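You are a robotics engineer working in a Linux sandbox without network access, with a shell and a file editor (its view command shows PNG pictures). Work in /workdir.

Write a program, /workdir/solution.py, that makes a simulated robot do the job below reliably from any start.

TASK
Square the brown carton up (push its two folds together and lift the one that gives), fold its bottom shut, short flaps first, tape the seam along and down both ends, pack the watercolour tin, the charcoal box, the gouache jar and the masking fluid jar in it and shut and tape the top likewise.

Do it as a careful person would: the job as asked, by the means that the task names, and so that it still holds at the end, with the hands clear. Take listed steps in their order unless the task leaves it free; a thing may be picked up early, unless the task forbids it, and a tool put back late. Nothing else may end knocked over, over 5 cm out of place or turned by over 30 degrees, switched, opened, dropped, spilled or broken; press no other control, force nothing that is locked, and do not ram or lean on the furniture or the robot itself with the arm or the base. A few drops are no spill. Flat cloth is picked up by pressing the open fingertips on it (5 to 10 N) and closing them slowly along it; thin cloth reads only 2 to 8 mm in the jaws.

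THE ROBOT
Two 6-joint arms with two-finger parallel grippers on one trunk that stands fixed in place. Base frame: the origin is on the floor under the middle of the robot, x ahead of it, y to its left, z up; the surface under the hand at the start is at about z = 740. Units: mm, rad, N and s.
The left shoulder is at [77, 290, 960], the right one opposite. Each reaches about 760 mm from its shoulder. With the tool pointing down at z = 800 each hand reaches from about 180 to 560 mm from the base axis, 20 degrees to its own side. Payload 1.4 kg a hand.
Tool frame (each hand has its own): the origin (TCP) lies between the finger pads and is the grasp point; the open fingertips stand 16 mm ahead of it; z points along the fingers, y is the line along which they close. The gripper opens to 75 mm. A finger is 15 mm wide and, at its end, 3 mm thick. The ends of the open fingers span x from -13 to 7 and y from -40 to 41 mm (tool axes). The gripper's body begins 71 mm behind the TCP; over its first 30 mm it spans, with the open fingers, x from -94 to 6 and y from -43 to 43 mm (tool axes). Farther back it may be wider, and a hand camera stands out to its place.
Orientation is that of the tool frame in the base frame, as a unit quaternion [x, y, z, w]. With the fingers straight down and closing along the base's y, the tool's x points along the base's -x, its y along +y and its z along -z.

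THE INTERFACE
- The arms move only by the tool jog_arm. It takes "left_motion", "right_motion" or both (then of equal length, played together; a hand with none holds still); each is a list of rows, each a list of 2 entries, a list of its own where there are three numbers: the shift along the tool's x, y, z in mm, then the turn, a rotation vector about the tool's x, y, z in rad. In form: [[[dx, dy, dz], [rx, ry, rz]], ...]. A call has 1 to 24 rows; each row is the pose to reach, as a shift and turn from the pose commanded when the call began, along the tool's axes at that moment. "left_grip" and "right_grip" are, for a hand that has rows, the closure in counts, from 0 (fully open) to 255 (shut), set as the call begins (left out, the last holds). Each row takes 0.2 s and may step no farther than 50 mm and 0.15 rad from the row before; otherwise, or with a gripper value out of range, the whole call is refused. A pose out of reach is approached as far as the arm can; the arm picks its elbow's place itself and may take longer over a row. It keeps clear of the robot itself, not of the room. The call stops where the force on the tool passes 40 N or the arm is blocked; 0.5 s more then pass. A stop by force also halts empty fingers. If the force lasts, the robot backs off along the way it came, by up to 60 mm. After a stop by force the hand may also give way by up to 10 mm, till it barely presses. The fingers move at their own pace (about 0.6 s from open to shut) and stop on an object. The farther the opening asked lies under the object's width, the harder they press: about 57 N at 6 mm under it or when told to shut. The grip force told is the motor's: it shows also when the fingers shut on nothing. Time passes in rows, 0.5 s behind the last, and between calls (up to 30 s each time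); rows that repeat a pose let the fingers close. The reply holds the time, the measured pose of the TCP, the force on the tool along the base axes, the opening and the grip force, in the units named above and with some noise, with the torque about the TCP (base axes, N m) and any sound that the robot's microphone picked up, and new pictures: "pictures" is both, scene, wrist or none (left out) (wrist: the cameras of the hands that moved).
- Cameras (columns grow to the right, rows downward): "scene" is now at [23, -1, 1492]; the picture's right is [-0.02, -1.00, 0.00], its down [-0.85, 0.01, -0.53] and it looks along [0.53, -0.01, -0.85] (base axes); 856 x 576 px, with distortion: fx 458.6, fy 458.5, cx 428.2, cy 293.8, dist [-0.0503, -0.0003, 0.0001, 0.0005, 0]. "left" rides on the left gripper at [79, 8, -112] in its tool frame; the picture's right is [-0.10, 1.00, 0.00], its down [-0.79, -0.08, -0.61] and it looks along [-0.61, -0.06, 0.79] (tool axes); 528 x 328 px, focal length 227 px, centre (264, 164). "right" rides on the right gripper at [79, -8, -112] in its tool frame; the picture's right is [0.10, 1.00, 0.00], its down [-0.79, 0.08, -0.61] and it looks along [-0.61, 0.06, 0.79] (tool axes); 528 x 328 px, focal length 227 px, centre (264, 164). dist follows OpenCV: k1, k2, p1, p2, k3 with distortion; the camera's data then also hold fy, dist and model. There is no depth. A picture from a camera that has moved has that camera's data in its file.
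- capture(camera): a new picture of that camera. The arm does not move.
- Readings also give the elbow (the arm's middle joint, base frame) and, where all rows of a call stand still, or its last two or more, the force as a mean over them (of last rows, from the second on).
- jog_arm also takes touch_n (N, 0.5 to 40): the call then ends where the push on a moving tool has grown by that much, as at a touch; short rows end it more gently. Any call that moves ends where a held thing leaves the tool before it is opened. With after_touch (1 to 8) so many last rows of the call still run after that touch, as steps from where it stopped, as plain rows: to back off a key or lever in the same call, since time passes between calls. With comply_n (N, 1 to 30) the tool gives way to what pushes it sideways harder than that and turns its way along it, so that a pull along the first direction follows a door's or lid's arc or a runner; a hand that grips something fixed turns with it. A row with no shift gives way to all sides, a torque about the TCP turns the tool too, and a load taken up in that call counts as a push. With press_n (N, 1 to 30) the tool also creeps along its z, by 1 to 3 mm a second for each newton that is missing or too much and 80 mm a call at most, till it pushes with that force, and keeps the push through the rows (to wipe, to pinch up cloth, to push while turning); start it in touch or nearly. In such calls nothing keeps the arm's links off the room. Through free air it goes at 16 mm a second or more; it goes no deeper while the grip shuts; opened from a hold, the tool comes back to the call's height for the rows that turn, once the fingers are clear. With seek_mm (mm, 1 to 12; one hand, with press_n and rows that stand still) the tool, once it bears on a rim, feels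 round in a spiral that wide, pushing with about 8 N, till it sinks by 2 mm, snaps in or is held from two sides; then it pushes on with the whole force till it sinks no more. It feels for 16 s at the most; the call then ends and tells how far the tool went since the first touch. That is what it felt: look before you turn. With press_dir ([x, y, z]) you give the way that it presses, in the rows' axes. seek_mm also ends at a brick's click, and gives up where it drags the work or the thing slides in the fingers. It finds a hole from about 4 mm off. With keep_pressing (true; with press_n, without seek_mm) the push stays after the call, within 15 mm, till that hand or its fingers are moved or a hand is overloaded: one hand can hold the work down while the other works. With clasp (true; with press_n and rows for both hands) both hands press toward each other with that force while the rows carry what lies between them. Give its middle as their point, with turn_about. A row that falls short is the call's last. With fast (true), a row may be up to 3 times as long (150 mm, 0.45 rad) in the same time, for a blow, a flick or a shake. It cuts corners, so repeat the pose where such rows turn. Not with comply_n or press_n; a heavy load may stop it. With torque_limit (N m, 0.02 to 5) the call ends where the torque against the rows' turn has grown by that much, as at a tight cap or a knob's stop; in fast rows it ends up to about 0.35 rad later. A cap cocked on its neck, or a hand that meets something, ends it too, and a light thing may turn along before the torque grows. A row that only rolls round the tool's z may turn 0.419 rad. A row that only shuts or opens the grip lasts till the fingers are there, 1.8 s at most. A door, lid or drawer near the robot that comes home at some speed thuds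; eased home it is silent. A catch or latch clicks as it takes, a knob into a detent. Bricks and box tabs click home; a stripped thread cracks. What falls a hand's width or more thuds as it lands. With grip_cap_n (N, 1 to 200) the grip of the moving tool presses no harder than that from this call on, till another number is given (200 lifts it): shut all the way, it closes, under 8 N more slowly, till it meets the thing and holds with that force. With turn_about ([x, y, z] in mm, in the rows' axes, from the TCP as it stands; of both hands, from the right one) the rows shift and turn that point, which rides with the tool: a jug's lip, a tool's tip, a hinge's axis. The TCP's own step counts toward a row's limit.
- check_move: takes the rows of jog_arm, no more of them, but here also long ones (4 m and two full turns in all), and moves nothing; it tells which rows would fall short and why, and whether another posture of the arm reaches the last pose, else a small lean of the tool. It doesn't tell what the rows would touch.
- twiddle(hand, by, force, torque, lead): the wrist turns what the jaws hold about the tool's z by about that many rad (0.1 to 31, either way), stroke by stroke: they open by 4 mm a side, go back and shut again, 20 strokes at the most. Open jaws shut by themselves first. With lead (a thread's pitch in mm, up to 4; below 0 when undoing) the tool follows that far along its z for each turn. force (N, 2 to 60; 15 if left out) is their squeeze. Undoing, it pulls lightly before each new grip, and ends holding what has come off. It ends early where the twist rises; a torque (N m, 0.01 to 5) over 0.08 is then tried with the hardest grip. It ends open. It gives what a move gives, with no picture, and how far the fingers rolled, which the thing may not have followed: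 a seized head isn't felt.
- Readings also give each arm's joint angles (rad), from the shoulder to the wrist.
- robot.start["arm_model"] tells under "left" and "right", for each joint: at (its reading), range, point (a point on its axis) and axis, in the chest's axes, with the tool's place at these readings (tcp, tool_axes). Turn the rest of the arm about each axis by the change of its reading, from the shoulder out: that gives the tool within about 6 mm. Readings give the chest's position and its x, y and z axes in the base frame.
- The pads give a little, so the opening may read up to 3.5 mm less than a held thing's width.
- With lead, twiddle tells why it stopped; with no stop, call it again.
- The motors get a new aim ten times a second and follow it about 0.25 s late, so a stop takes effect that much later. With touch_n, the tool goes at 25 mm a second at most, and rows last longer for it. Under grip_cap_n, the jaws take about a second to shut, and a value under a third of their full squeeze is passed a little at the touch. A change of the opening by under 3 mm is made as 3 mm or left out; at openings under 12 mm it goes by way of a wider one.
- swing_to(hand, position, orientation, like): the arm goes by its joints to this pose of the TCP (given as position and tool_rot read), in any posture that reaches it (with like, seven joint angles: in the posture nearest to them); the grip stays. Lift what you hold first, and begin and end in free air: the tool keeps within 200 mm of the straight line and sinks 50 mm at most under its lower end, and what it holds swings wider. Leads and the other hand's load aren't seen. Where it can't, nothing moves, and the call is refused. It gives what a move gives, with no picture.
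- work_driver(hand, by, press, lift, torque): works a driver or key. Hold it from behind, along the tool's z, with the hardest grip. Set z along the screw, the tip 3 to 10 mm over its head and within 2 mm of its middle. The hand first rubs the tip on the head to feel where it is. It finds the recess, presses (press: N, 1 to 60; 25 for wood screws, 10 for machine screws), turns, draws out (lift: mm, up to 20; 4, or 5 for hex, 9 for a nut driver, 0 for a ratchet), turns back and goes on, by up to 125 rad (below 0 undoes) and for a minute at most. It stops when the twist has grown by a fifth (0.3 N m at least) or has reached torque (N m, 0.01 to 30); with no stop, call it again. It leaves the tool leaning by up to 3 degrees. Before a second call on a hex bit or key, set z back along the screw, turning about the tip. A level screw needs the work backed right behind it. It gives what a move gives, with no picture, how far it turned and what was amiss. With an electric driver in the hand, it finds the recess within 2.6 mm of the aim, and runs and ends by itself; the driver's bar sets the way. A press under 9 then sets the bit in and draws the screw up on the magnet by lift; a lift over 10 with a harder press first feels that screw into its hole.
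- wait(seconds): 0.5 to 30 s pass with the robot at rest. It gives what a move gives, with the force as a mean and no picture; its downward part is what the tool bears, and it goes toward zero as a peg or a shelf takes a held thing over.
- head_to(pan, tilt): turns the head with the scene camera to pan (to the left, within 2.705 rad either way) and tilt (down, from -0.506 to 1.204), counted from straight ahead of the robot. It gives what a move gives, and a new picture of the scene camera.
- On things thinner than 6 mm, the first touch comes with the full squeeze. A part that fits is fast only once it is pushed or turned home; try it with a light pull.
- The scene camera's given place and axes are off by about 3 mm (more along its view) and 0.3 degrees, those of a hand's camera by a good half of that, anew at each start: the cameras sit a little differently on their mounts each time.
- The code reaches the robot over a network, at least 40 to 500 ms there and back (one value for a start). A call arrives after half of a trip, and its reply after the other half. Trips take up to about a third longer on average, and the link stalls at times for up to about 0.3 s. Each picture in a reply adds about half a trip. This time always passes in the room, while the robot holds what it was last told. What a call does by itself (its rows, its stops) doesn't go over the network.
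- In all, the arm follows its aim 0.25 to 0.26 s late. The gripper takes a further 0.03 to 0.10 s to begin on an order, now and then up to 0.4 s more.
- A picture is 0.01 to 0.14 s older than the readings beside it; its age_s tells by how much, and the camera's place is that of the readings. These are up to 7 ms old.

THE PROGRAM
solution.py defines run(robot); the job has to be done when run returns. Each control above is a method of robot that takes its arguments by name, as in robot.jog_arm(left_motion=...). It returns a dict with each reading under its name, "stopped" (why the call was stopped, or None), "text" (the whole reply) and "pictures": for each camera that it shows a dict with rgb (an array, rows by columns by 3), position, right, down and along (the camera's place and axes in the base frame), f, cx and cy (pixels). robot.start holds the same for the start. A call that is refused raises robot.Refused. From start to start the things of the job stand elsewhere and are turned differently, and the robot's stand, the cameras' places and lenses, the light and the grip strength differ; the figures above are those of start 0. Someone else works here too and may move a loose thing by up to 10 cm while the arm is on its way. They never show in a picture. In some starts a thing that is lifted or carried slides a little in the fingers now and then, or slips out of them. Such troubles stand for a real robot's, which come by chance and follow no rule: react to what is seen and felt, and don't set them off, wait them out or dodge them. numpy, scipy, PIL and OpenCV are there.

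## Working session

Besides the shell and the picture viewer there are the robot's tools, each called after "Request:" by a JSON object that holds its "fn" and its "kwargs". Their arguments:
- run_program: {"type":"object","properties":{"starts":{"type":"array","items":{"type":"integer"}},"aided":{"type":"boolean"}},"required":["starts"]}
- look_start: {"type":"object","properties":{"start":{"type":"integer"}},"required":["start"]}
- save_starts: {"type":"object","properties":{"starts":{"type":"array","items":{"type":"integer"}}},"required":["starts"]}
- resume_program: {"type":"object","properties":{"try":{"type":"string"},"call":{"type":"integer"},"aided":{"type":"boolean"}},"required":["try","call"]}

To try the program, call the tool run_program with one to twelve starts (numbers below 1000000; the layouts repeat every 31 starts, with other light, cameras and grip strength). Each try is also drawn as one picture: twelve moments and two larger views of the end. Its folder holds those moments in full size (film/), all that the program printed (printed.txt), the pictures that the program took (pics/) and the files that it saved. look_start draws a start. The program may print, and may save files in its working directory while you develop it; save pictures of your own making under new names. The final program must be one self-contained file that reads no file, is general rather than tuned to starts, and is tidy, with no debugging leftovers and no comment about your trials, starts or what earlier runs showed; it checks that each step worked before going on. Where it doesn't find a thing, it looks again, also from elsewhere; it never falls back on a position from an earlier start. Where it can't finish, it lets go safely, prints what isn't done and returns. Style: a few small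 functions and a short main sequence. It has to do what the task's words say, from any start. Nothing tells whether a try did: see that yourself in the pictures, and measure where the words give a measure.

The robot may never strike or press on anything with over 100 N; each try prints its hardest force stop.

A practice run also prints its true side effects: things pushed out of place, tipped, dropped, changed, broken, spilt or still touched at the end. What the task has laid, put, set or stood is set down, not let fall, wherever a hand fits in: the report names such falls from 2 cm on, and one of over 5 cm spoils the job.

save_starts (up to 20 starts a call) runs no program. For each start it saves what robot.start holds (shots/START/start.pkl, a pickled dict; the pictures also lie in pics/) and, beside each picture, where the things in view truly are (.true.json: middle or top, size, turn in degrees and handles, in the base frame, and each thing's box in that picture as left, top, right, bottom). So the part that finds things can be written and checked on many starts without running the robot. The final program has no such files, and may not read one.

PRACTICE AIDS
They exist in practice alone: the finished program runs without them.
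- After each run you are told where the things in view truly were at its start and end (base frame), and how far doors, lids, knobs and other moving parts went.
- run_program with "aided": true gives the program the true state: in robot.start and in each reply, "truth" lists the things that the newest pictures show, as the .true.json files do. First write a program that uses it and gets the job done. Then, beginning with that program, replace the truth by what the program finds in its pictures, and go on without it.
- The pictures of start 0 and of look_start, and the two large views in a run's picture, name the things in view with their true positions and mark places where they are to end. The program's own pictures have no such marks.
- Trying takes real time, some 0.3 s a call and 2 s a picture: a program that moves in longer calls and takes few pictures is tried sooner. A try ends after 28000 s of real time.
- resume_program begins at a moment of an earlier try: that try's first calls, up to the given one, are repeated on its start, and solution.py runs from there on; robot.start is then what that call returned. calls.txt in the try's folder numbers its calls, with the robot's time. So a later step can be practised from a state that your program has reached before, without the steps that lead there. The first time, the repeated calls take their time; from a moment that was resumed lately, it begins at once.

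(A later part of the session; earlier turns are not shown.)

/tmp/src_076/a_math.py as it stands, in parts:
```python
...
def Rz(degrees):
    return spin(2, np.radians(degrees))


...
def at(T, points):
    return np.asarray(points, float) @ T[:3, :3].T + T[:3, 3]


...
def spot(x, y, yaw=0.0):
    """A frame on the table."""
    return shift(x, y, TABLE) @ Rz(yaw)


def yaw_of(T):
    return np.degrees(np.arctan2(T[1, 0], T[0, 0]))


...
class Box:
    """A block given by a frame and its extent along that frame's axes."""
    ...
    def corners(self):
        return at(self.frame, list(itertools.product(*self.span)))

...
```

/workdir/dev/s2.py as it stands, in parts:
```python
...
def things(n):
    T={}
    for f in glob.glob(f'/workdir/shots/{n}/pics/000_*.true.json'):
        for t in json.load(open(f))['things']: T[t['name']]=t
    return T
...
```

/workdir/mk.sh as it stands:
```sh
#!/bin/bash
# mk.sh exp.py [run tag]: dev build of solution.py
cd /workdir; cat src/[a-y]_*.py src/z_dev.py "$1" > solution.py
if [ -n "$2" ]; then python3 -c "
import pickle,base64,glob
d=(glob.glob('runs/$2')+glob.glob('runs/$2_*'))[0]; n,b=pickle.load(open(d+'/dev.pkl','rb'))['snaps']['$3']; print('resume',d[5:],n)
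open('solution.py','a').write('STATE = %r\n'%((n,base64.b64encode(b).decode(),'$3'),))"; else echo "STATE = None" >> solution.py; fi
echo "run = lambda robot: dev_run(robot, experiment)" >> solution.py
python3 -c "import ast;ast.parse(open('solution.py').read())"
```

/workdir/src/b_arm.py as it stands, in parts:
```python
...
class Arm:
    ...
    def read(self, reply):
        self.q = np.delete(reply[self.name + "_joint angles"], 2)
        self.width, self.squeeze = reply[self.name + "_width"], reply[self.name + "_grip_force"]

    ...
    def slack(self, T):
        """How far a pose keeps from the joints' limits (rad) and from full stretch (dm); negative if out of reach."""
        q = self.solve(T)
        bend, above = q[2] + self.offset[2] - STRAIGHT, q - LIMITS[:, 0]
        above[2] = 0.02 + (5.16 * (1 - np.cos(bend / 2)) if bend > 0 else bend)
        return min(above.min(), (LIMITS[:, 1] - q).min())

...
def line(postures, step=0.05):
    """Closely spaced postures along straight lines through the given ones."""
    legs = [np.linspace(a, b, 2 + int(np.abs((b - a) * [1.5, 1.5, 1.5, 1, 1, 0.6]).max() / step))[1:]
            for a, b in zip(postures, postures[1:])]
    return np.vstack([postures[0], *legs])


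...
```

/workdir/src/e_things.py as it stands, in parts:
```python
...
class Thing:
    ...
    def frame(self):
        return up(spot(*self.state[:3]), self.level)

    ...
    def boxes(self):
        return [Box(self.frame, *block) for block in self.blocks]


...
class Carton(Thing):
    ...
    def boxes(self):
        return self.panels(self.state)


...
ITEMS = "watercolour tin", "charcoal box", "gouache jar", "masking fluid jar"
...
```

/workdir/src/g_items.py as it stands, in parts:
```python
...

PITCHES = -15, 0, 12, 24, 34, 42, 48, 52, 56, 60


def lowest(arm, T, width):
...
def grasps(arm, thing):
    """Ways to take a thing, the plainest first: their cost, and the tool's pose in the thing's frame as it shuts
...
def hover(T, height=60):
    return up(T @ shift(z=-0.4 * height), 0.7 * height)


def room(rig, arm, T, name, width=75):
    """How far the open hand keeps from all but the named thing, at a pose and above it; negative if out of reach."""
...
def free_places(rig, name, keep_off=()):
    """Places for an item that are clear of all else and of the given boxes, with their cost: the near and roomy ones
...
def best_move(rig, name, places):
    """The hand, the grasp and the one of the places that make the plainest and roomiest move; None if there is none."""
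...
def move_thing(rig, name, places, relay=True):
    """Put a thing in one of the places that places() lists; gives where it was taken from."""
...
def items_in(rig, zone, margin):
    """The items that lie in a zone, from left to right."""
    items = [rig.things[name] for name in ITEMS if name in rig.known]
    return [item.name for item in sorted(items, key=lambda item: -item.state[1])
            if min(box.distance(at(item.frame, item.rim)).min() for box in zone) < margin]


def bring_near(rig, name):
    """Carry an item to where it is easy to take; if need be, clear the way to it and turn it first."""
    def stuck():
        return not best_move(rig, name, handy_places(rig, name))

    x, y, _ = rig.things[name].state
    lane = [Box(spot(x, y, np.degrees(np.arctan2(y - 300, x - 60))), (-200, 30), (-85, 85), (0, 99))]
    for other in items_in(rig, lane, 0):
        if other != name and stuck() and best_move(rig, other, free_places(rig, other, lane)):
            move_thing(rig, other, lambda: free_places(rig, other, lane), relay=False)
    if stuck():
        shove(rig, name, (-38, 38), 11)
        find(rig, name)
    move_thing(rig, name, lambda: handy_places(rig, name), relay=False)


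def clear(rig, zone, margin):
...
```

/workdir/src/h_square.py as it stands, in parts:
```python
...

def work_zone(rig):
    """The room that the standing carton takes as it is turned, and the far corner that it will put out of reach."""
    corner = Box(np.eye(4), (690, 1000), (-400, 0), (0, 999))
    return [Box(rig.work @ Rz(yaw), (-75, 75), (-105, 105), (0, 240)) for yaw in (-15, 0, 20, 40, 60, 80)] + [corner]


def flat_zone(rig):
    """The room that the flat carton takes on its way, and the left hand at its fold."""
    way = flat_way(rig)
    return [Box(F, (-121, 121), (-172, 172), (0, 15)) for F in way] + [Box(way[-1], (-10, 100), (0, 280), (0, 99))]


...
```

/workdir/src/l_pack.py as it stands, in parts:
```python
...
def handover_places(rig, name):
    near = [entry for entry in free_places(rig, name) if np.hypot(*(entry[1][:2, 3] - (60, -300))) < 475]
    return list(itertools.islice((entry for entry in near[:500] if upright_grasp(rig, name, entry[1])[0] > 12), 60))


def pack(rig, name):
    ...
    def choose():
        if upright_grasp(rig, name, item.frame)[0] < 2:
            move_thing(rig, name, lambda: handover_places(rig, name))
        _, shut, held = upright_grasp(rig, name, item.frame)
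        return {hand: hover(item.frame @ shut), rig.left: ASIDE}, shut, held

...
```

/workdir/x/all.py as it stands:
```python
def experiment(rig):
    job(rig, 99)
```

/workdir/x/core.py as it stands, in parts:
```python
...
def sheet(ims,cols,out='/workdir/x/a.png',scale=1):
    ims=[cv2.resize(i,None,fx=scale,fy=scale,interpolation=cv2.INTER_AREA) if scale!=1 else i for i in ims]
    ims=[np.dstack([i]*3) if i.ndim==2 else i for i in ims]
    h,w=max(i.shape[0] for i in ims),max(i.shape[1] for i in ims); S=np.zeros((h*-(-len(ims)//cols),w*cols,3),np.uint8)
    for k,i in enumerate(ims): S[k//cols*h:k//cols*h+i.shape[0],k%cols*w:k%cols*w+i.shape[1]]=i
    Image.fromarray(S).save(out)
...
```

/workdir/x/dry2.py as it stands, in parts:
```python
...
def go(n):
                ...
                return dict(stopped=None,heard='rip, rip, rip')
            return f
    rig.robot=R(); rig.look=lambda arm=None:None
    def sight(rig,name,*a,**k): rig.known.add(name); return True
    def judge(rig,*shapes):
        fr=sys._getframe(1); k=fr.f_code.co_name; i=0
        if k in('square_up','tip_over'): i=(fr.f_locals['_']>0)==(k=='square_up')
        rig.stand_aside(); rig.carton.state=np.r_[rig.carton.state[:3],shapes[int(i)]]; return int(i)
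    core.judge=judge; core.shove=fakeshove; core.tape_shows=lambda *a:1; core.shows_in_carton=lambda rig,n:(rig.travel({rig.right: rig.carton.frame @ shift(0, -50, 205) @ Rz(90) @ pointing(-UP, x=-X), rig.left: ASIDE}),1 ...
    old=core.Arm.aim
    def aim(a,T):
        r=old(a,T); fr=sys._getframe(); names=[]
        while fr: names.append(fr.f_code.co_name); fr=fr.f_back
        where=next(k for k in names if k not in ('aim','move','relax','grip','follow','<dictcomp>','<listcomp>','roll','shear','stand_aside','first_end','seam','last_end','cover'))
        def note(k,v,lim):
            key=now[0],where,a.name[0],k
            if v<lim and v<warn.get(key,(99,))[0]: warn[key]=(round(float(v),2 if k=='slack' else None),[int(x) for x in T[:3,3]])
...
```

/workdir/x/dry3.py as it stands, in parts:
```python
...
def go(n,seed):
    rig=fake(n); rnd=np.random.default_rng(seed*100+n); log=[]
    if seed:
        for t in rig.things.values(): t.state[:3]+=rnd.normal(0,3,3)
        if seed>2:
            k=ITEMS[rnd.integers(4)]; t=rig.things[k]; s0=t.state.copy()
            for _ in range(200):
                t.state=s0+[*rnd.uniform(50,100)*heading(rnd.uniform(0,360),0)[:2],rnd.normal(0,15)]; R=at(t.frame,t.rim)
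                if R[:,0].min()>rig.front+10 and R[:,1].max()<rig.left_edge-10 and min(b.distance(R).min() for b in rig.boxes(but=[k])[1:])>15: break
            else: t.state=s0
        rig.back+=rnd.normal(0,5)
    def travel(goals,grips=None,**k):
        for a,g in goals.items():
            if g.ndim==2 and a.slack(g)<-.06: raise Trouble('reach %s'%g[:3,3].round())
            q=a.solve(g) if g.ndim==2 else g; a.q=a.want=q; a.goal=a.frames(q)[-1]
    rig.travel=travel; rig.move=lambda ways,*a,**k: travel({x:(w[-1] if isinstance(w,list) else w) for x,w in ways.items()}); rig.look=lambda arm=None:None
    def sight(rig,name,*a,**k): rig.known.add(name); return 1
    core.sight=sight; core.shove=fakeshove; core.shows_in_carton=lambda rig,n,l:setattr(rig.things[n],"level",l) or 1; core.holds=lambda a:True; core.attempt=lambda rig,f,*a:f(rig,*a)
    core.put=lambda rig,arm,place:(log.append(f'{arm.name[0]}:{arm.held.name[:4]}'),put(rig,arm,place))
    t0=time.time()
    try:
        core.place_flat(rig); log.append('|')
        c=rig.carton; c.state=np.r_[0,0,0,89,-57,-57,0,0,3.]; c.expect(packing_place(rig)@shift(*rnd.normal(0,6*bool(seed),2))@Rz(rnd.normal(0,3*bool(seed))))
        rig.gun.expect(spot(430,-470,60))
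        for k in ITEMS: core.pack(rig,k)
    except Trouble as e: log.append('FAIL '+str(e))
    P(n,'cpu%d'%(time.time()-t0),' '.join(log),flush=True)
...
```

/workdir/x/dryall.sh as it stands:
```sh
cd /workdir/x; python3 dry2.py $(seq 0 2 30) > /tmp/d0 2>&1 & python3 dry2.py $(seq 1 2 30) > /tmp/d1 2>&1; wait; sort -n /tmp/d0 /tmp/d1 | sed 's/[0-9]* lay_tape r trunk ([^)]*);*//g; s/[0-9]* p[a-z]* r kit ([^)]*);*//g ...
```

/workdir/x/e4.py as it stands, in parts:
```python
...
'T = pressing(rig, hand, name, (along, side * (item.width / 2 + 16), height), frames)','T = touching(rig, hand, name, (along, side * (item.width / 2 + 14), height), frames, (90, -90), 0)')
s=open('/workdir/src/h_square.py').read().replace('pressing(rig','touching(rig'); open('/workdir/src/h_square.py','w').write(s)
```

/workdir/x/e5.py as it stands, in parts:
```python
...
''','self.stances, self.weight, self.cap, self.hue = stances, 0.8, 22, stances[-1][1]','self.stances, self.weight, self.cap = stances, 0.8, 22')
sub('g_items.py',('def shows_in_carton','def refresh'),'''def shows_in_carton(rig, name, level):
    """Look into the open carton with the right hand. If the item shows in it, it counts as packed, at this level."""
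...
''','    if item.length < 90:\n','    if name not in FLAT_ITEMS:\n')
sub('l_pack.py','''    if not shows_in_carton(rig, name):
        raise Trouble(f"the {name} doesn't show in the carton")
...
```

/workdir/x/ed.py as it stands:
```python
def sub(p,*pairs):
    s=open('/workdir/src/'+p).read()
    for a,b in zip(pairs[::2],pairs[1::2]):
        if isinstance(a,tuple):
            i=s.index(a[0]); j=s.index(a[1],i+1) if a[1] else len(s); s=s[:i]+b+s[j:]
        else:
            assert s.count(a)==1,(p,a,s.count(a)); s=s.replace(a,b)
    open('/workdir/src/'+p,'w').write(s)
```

```bash
cd /workdir/x; python3 - <<'E'
s=open('dry2.py').read()
i=s.index('core.shows_in_carton='); j=s.index('core.sight=sight; core.feel')
s=s[:i]+s[j:]
s=s.replace("def sight(rig,name,*a,**k): rig.known.add(name); return True","def sight(rig,name,*a,**k): rig.known.add(name); return 1")
open('dry2.py','w').write(s)
E
cat > t27.py <<'E'
import sys; sys.argv=['x','0']
exec(open('dry3.py').read())
old=core.bring_near
def bn(rig,name):
    P('before',{k:rig.things[k].state for k in rig.known}); old(rig,name); P('after',{k:rig.things[k].state for k in rig.known},rig.front,rig.left_edge)
    P(len(free_places(rig,name)),len(handover_places(rig,name)))
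    core.RIG=rig
core.bring_near=bn
go(11,0)
rig=core.RIG; name=ITEMS[0]; it=rig.things[name]
H=handover_places(rig,name); P([(round(c,1),p[:2,3],round(yaw_of(p))) for c,p in H][:20])
im=np.full((700,700,3),255,np.uint8)
px=lambda p:np.int32(np.c_[350-p[:,1]-100,900-p[:,0]])
for b in rig.boxes()[1:]: cv2.polylines(im,[cv2.convexHull(px(b.corners()))],True,(0,0,0))
cv2.line(im,(250-int(rig.left_edge),0),(250-int(rig.left_edge),700),(255,0,0)); cv2.line(im,(0,900-int(rig.front)),(700,900-int(rig.front)),(255,0,0))
for c,p in H: cv2.polylines(im,[cv2.convexHull(px(at(p,it.rim)))],True,(0,160,0))
sheet([im],1)
E
rm -f a.png; python3 t27.py
```

```text
before {'charcoal box': array([428., 208.,   6.]), 'carton': array([ 455. , -185. ,  -73.8,   89. ,  -57. ,  -57. ,    0. ,    0. ,    3. ]), 'tape gun': array([ 430., -470.,   60.]), 'watercolour tin': array([730., 126., 241.]), 'gouache jar': array([604. ,  88. , 127.5]), 'masking fluid jar': array([565., 178., -84.])}
shove after {'charcoal box': array([428., 208.,   6.]), 'carton': array([ 455. , -185. ,  -73.8,   89. ,  -57. ,  -57. ,    0. ,    0. ,    3. ]), 'tape gun': array([ 430., -470.,   60.]), 'watercolour tin': array([588., 196., 161.]), 'gouache jar': array([476. ,  28. , 127.5]), 'masking fluid jar': array([444., 124., -84.])} 350 250
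1979 0
11 cpu14 l:char r:goua | l:mask l:goua l:wate FAIL no hand can move the watercolour tin
[]
```

View /workdir/x/a.png

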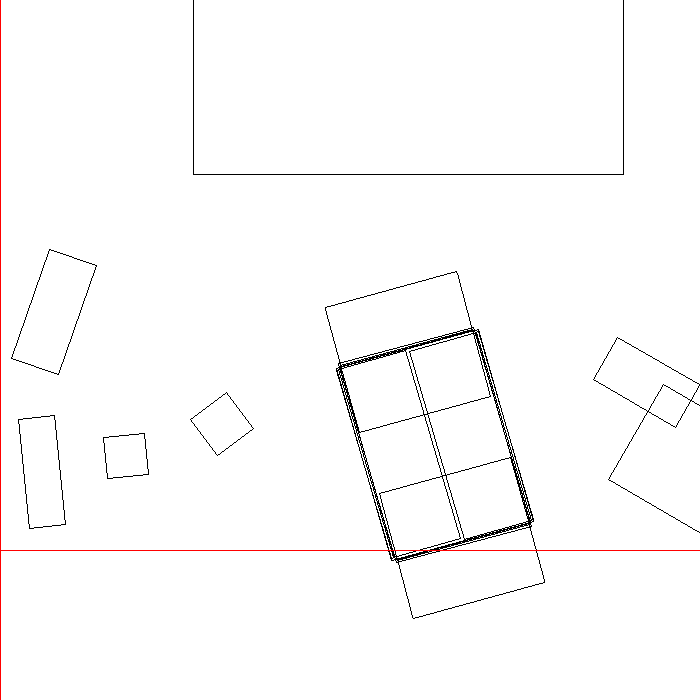

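```bash
cd /workdir/x; cat > e6.py <<'E'
from ed import *
sub('g_items.py','PITCHES = -15, 0, 12, 24, 34, 42, 48, 52, 56, 60\n','PITCHES = -15, 0, 12, 24, 34, 42, 48, 52, 56, 60\nHANDOVER = Box(spot(400, 0), (-99, 100), (-90, 70), (0, 99))\n',
'''    for other in items_in(rig, lane, 0):
        if other != name and stuck() and best_move(rig, other, free_places(rig, other, lane)):
            move_thing(rig, other, lambda: free_places(rig, other, lane), relay=False)
''','''    for other in items_in(rig, [lane], 0):
        if other != name and stuck() and best_move(rig, other, free_places(rig, other, [lane, HANDOVER])):
            move_thing(rig, other, lambda: free_places(rig, other, [lane, HANDOVER]), relay=False)
''','lane = [Box(spot(x, y, np.degrees(np.arctan2(y - 300, x - 60))), (-200, 30), (-85, 85), (0, 99))]','lane = Box(spot(x, y, np.degrees(np.arctan2(y - 300, x - 60))), (-200, 30), (-85, 85), (0, 99))')
sub('l_pack.py','''            move_thing(rig, name, lambda: handover_places(rig, name))
''','''            if not handover_places(rig, name):
                clear(rig, [HANDOVER], 0)
            move_thing(rig, name, lambda: handover_places(rig, name))
''')
E
python3 e6.py; python3 dry3.py 0 11; (python3 dry3.py 3 $(seq 0 30) > /tmp/a3 2>&1 &  python3 dry3.py 4 $(seq 0 30) > /tmp/a4 2>&1; wait); grep -h "FAIL\|shove\|Error" /tmp/a3 /tmp/a4; cat /tmp/a3 /tmp/a4 | wc -l
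```

```text
shove 11 cpu23 l:char r:goua | l:mask l:goua l:wate l:wate l:char l:goua l:mask
shove 11 cpu21 l:char r:goua | l:mask l:goua l:wate l:wate l:char l:goua l:mask
20 cpu14 l:char l:wate l:mask | l:wate l:char FAIL no hand reaches the gouache jar
shove 11 cpu18 l:char | l:mask l:wate r:wate l:char l:goua l:mask
62
```

```bash
cd /workdir/x; grep -l "^20.*FAIL" /tmp/a3 /tmp/a4; cat > t27.py <<'E'
import sys; seed=int(sys.argv[1]); n=int(sys.argv[2]); sys.argv=['x','0']
exec(open('dry3.py').read())
old=core.bring_near
def bn(rig,name):
    P('before',name,{k:rig.things[k].state[:3] for k in rig.known},rig.front,rig.left_edge,rig.back); core.RIG=rig,name; old(rig,name)
core.bring_near=bn
go(n,seed)
rig,name=core.RIG; it=rig.things[name]
for a in rig.arms:
    G=grasps(a,it); R=[(round(room(rig,a,it.frame@s,name)),round(min(a.slack(it.frame@s),a.slack(hover(it.frame@s))),2)) for c,s,h in G]
    P(a.name,len(G),sorted(R)[-5:],max(r[1] for r in R))
E
s=$(grep -l "^20.*FAIL" /tmp/a3 /tmp/a4 | head -1 | tail -c 2); python3 t27.py $s 20
```

```text
/tmp/a3
before gouache jar {'tape gun': array([ 430., -470.,   60.]), 'gouache jar': array([ 583.5, -101.6,  178.9]), 'carton': array([ 409. , -174. ,  -69.6]), 'masking fluid jar': array([280. ,  36. ,  89.1])} 250 150 643.350807629546
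20 cpu15 l:char l:wate l:mask | l:wate l:char FAIL no hand reaches the gouache jar
left 720 [(-23, np.float64(0.25)), (-22, np.float64(0.07)), (-22, np.float64(0.14)), (-22, np.float64(0.64)), (-20, np.float64(0.07))] 0.66
right 720 [(-17, np.float64(0.33)), (-17, np.float64(0.37)), (-17, np.float64(0.46)), (-15, np.float64(0.22)), (-14, np.float64(0.21))] 1.19
```

```bash
cd /workdir/x; cat > e7.py <<'E'
from ed import *
sub('h_square.py',('def work_zone','def flat_zone'),'''def work_zone(rig):
    """The room that the standing carton takes as it is turned, and what it will put out of reach behind it."""
    behind = [Box(np.eye(4), (x, 1000), (-400, y), (0, 999)) for x, y in ((690, 0), (520, -70))]
    return [Box(rig.work @ Rz(yaw), (-75, 75), (-105, 105), (0, 240)) for yaw in (-15, 0, 20, 40, 60, 80)] + behind


''')
E
python3 e7.py; python3 dry3.py 3 20; timeout 560 bash dryall.sh
```

```text
20 cpu15 l:char l:wate l:mask l:goua | l:wate l:char l:goua
```

```bash
pkill -f dry2.py; sort -n /tmp/d0 /tmp/d1 | sed 's/[0-9]* lay_tape r trunk ([^)]*);*//g; s/[0-9]* p[a-z]* r kit ([^)]*);*//g' | cut -c1-260
```

```text
0 t=1016 cpu 39 5 carry l trunk (4, [343, 2, 885]); 6 carry l trunk (4, [343, 2, 885]); 18 carry l trunk (-7, [294, -11, 814]); 
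shove watercolour tin
1 t=965 cpu 33 5 carry l trunk (4, [343, 29, 885]); 6 carry l trunk (4, [343, 29, 885]); 18 carry l trunk (-7, [294, 15, 814]); 
2 t=964 cpu 34 5 carry l trunk (4, [343, -26, 885]); 6 carry l trunk (4, [343, -26, 885]); 18 carry l trunk (-7, [294, -40, 814]); 
3 t=925 cpu 26 5 carry l trunk (4, [343, -26, 885]); 6 carry l trunk (4, [343, -26, 885]); 18 carry l trunk (-7, [294, -40, 814]); 
4 t=987 cpu 34 5 carry l trunk (4, [343, -26, 885]); 6 carry l trunk (4, [343, -26, 885]); 18 carry l trunk (-7, [294, -40, 814]); 
5 t=938 cpu 29 5 carry l trunk (4, [343, -26, 885]); 6 carry l trunk (4, [343, -26, 885]); 18 carry l trunk (-7, [294, -40, 814]); 
6 t=998 cpu 36 5 carry l trunk (4, [343, -2, 885]); 6 carry l trunk (4, [343, -2, 885]); 18 carry l trunk (-7, [294, -16, 814]); 
7 t=974 cpu 32 5 carry l trunk (4, [343, -26, 885]); 6 carry l trunk (4, [343, -26, 885]); 18 carry l trunk (-7, [294, -40, 814]); 
8 t=1006 cpu 35 13 travel r slack (0.02, [405, -182, 991]); 14 travel r slack (0.02, [416, -177, 991]); 18 carry l trunk (-5, [304, -40, 814]); 
9 t=951 cpu 32 5 carry l trunk (4, [343, 48, 885]); 6 carry l trunk (4, [343, 48, 885]); 18 carry l trunk (-7, [294, 34, 814]); 
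10 t=958 cpu 35 5 carry l trunk (4, [343, 10, 885]); 6 carry l trunk (4, [343, 10, 885]); 18 carry l trunk (-7, [294, -3, 814]); 18 carry r tape  (0, [490, -174, 815]); 
11 t=1056 cpu 43 11 drag l water (-18, [755, 154, 761]); 18 carry l trunk (-5, [304, -30, 814]); 
12 t=957 cpu 38 1 <lambda> r tape  (-3, [410, -391, 764]); 1 open_up r tape  (-3, [410, -388, 761]); 5 carry l trunk (4, [343, -26, 885]); 6 carry l trunk (4, [343, -26, 885]); 18 carry l trunk (-7, [294, -40, 814]); 
13 t=1006 cpu 44 5 carry l trunk (4, [343, -26, 885]); 6 carry l trunk (4, [343, -26, 885]); 18 carry l trunk (-7, [294, -40, 814]); 
14 t=966 cpu 37 5 carry l trunk (4, [343, 7, 885]); 6 carry l trunk (4, [343, 7, 885]); 18 carry l trunk (-7, [294, -6, 814]); 
15 t=1008 cpu 41 1 pick r trunk (0, [245, -56, 809]); 5 carry l trunk (4, [343, -26, 885]); 6 carry l trunk (4, [343, -26, 885]); 18 carry l trunk (-7, [294, -40, 814]); 
16 t=977 cpu 35 13 travel r slack (0.02, [407, -182, 991]); 18 carry l trunk (-5, [304, -40, 814]); 
17 t=995 cpu 38 5 carry l trunk (4, [343, 9, 885]); 6 carry l trunk (4, [343, 9, 885]); 18 carry l trunk (-7, [294, -4, 814]); 
18 t=983 cpu 34 13 travel r slack (0.01, [412, -191, 992]); 18 carry l trunk (-5, [304, -40, 814]); 
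19 t=944 cpu 33 5 carry l trunk (4, [343, 58, 885]); 6 carry l trunk (4, [343, 58, 885]); 18 carry l trunk (-7, [294, 44, 814]); 
20 t=1004 cpu 40 2 carry l gouac (-2, [405, -38, 850]); 5 carry l trunk (4, [343, -26, 885]); 6 carry l trunk (4, [343, -26, 885]); 8 carry l gouac (0, [405, -5, 850]); 18 carry l trunk (-7, [294, -40, 814]); 
21 t=986 cpu 40 5 carry l trunk (4, [343, 58, 885]); 6 carry l trunk (4, [343, 58, 885]); 18 carry l trunk (-7, [294, 44, 814]); 
22 t=1024 cpu 38 13 travel r slack (0.03, [406, -163, 990]); 14 travel r slack (0.02, [416, -178, 991]); 18 carry l trunk (-5, [304, -40, 814]); 
23 t=995 cpu 34 18 carry l trunk (-5, [304, -35, 814]); 
24 t=972 cpu 32 1 pick l leaflet (2, [695, 24, 774]); 5 carry l trunk (4, [343, -21, 885]); 6 carry l trunk (4, [343, -21, 885]); 18 carry l trunk (-7, [294, -35, 814]); 
25 t=939 cpu 30 5 carry l trunk (4, [343, -21, 885]); 6 carry l trunk (4, [343, -21, 885]); 18 carry l trunk (-7, [294, -35, 814]); 
26 t=982 cpu 38 5 carry l trunk (4, [343, 58, 885]); 6 carry l trunk (4, [343, 58, 885]); 18 carry l trunk (-7, [294, 44, 814]); 
27 t=934 cpu 30 13 travel r slack (0.02, [402, -165, 989]); 18 carry l trunk (-5, [304, 44, 814]); 
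28 t=1002 cpu 37 5 carry l trunk (4, [343, 28, 885]); 6 carry l trunk (4, [343, 28, 885]); 18 carry l trunk (-7, [294, 14, 814]); 
29 t=981 cpu 37 5 carry l trunk (4, [343, -21, 885]); 6 carry l trunk (4, [343, -21, 885]); 18 carry l trunk (-7, [294, -35, 814]); 
```

```bash
cd /workdir
./mk.sh x/all.py
```

```text
(no output)
```

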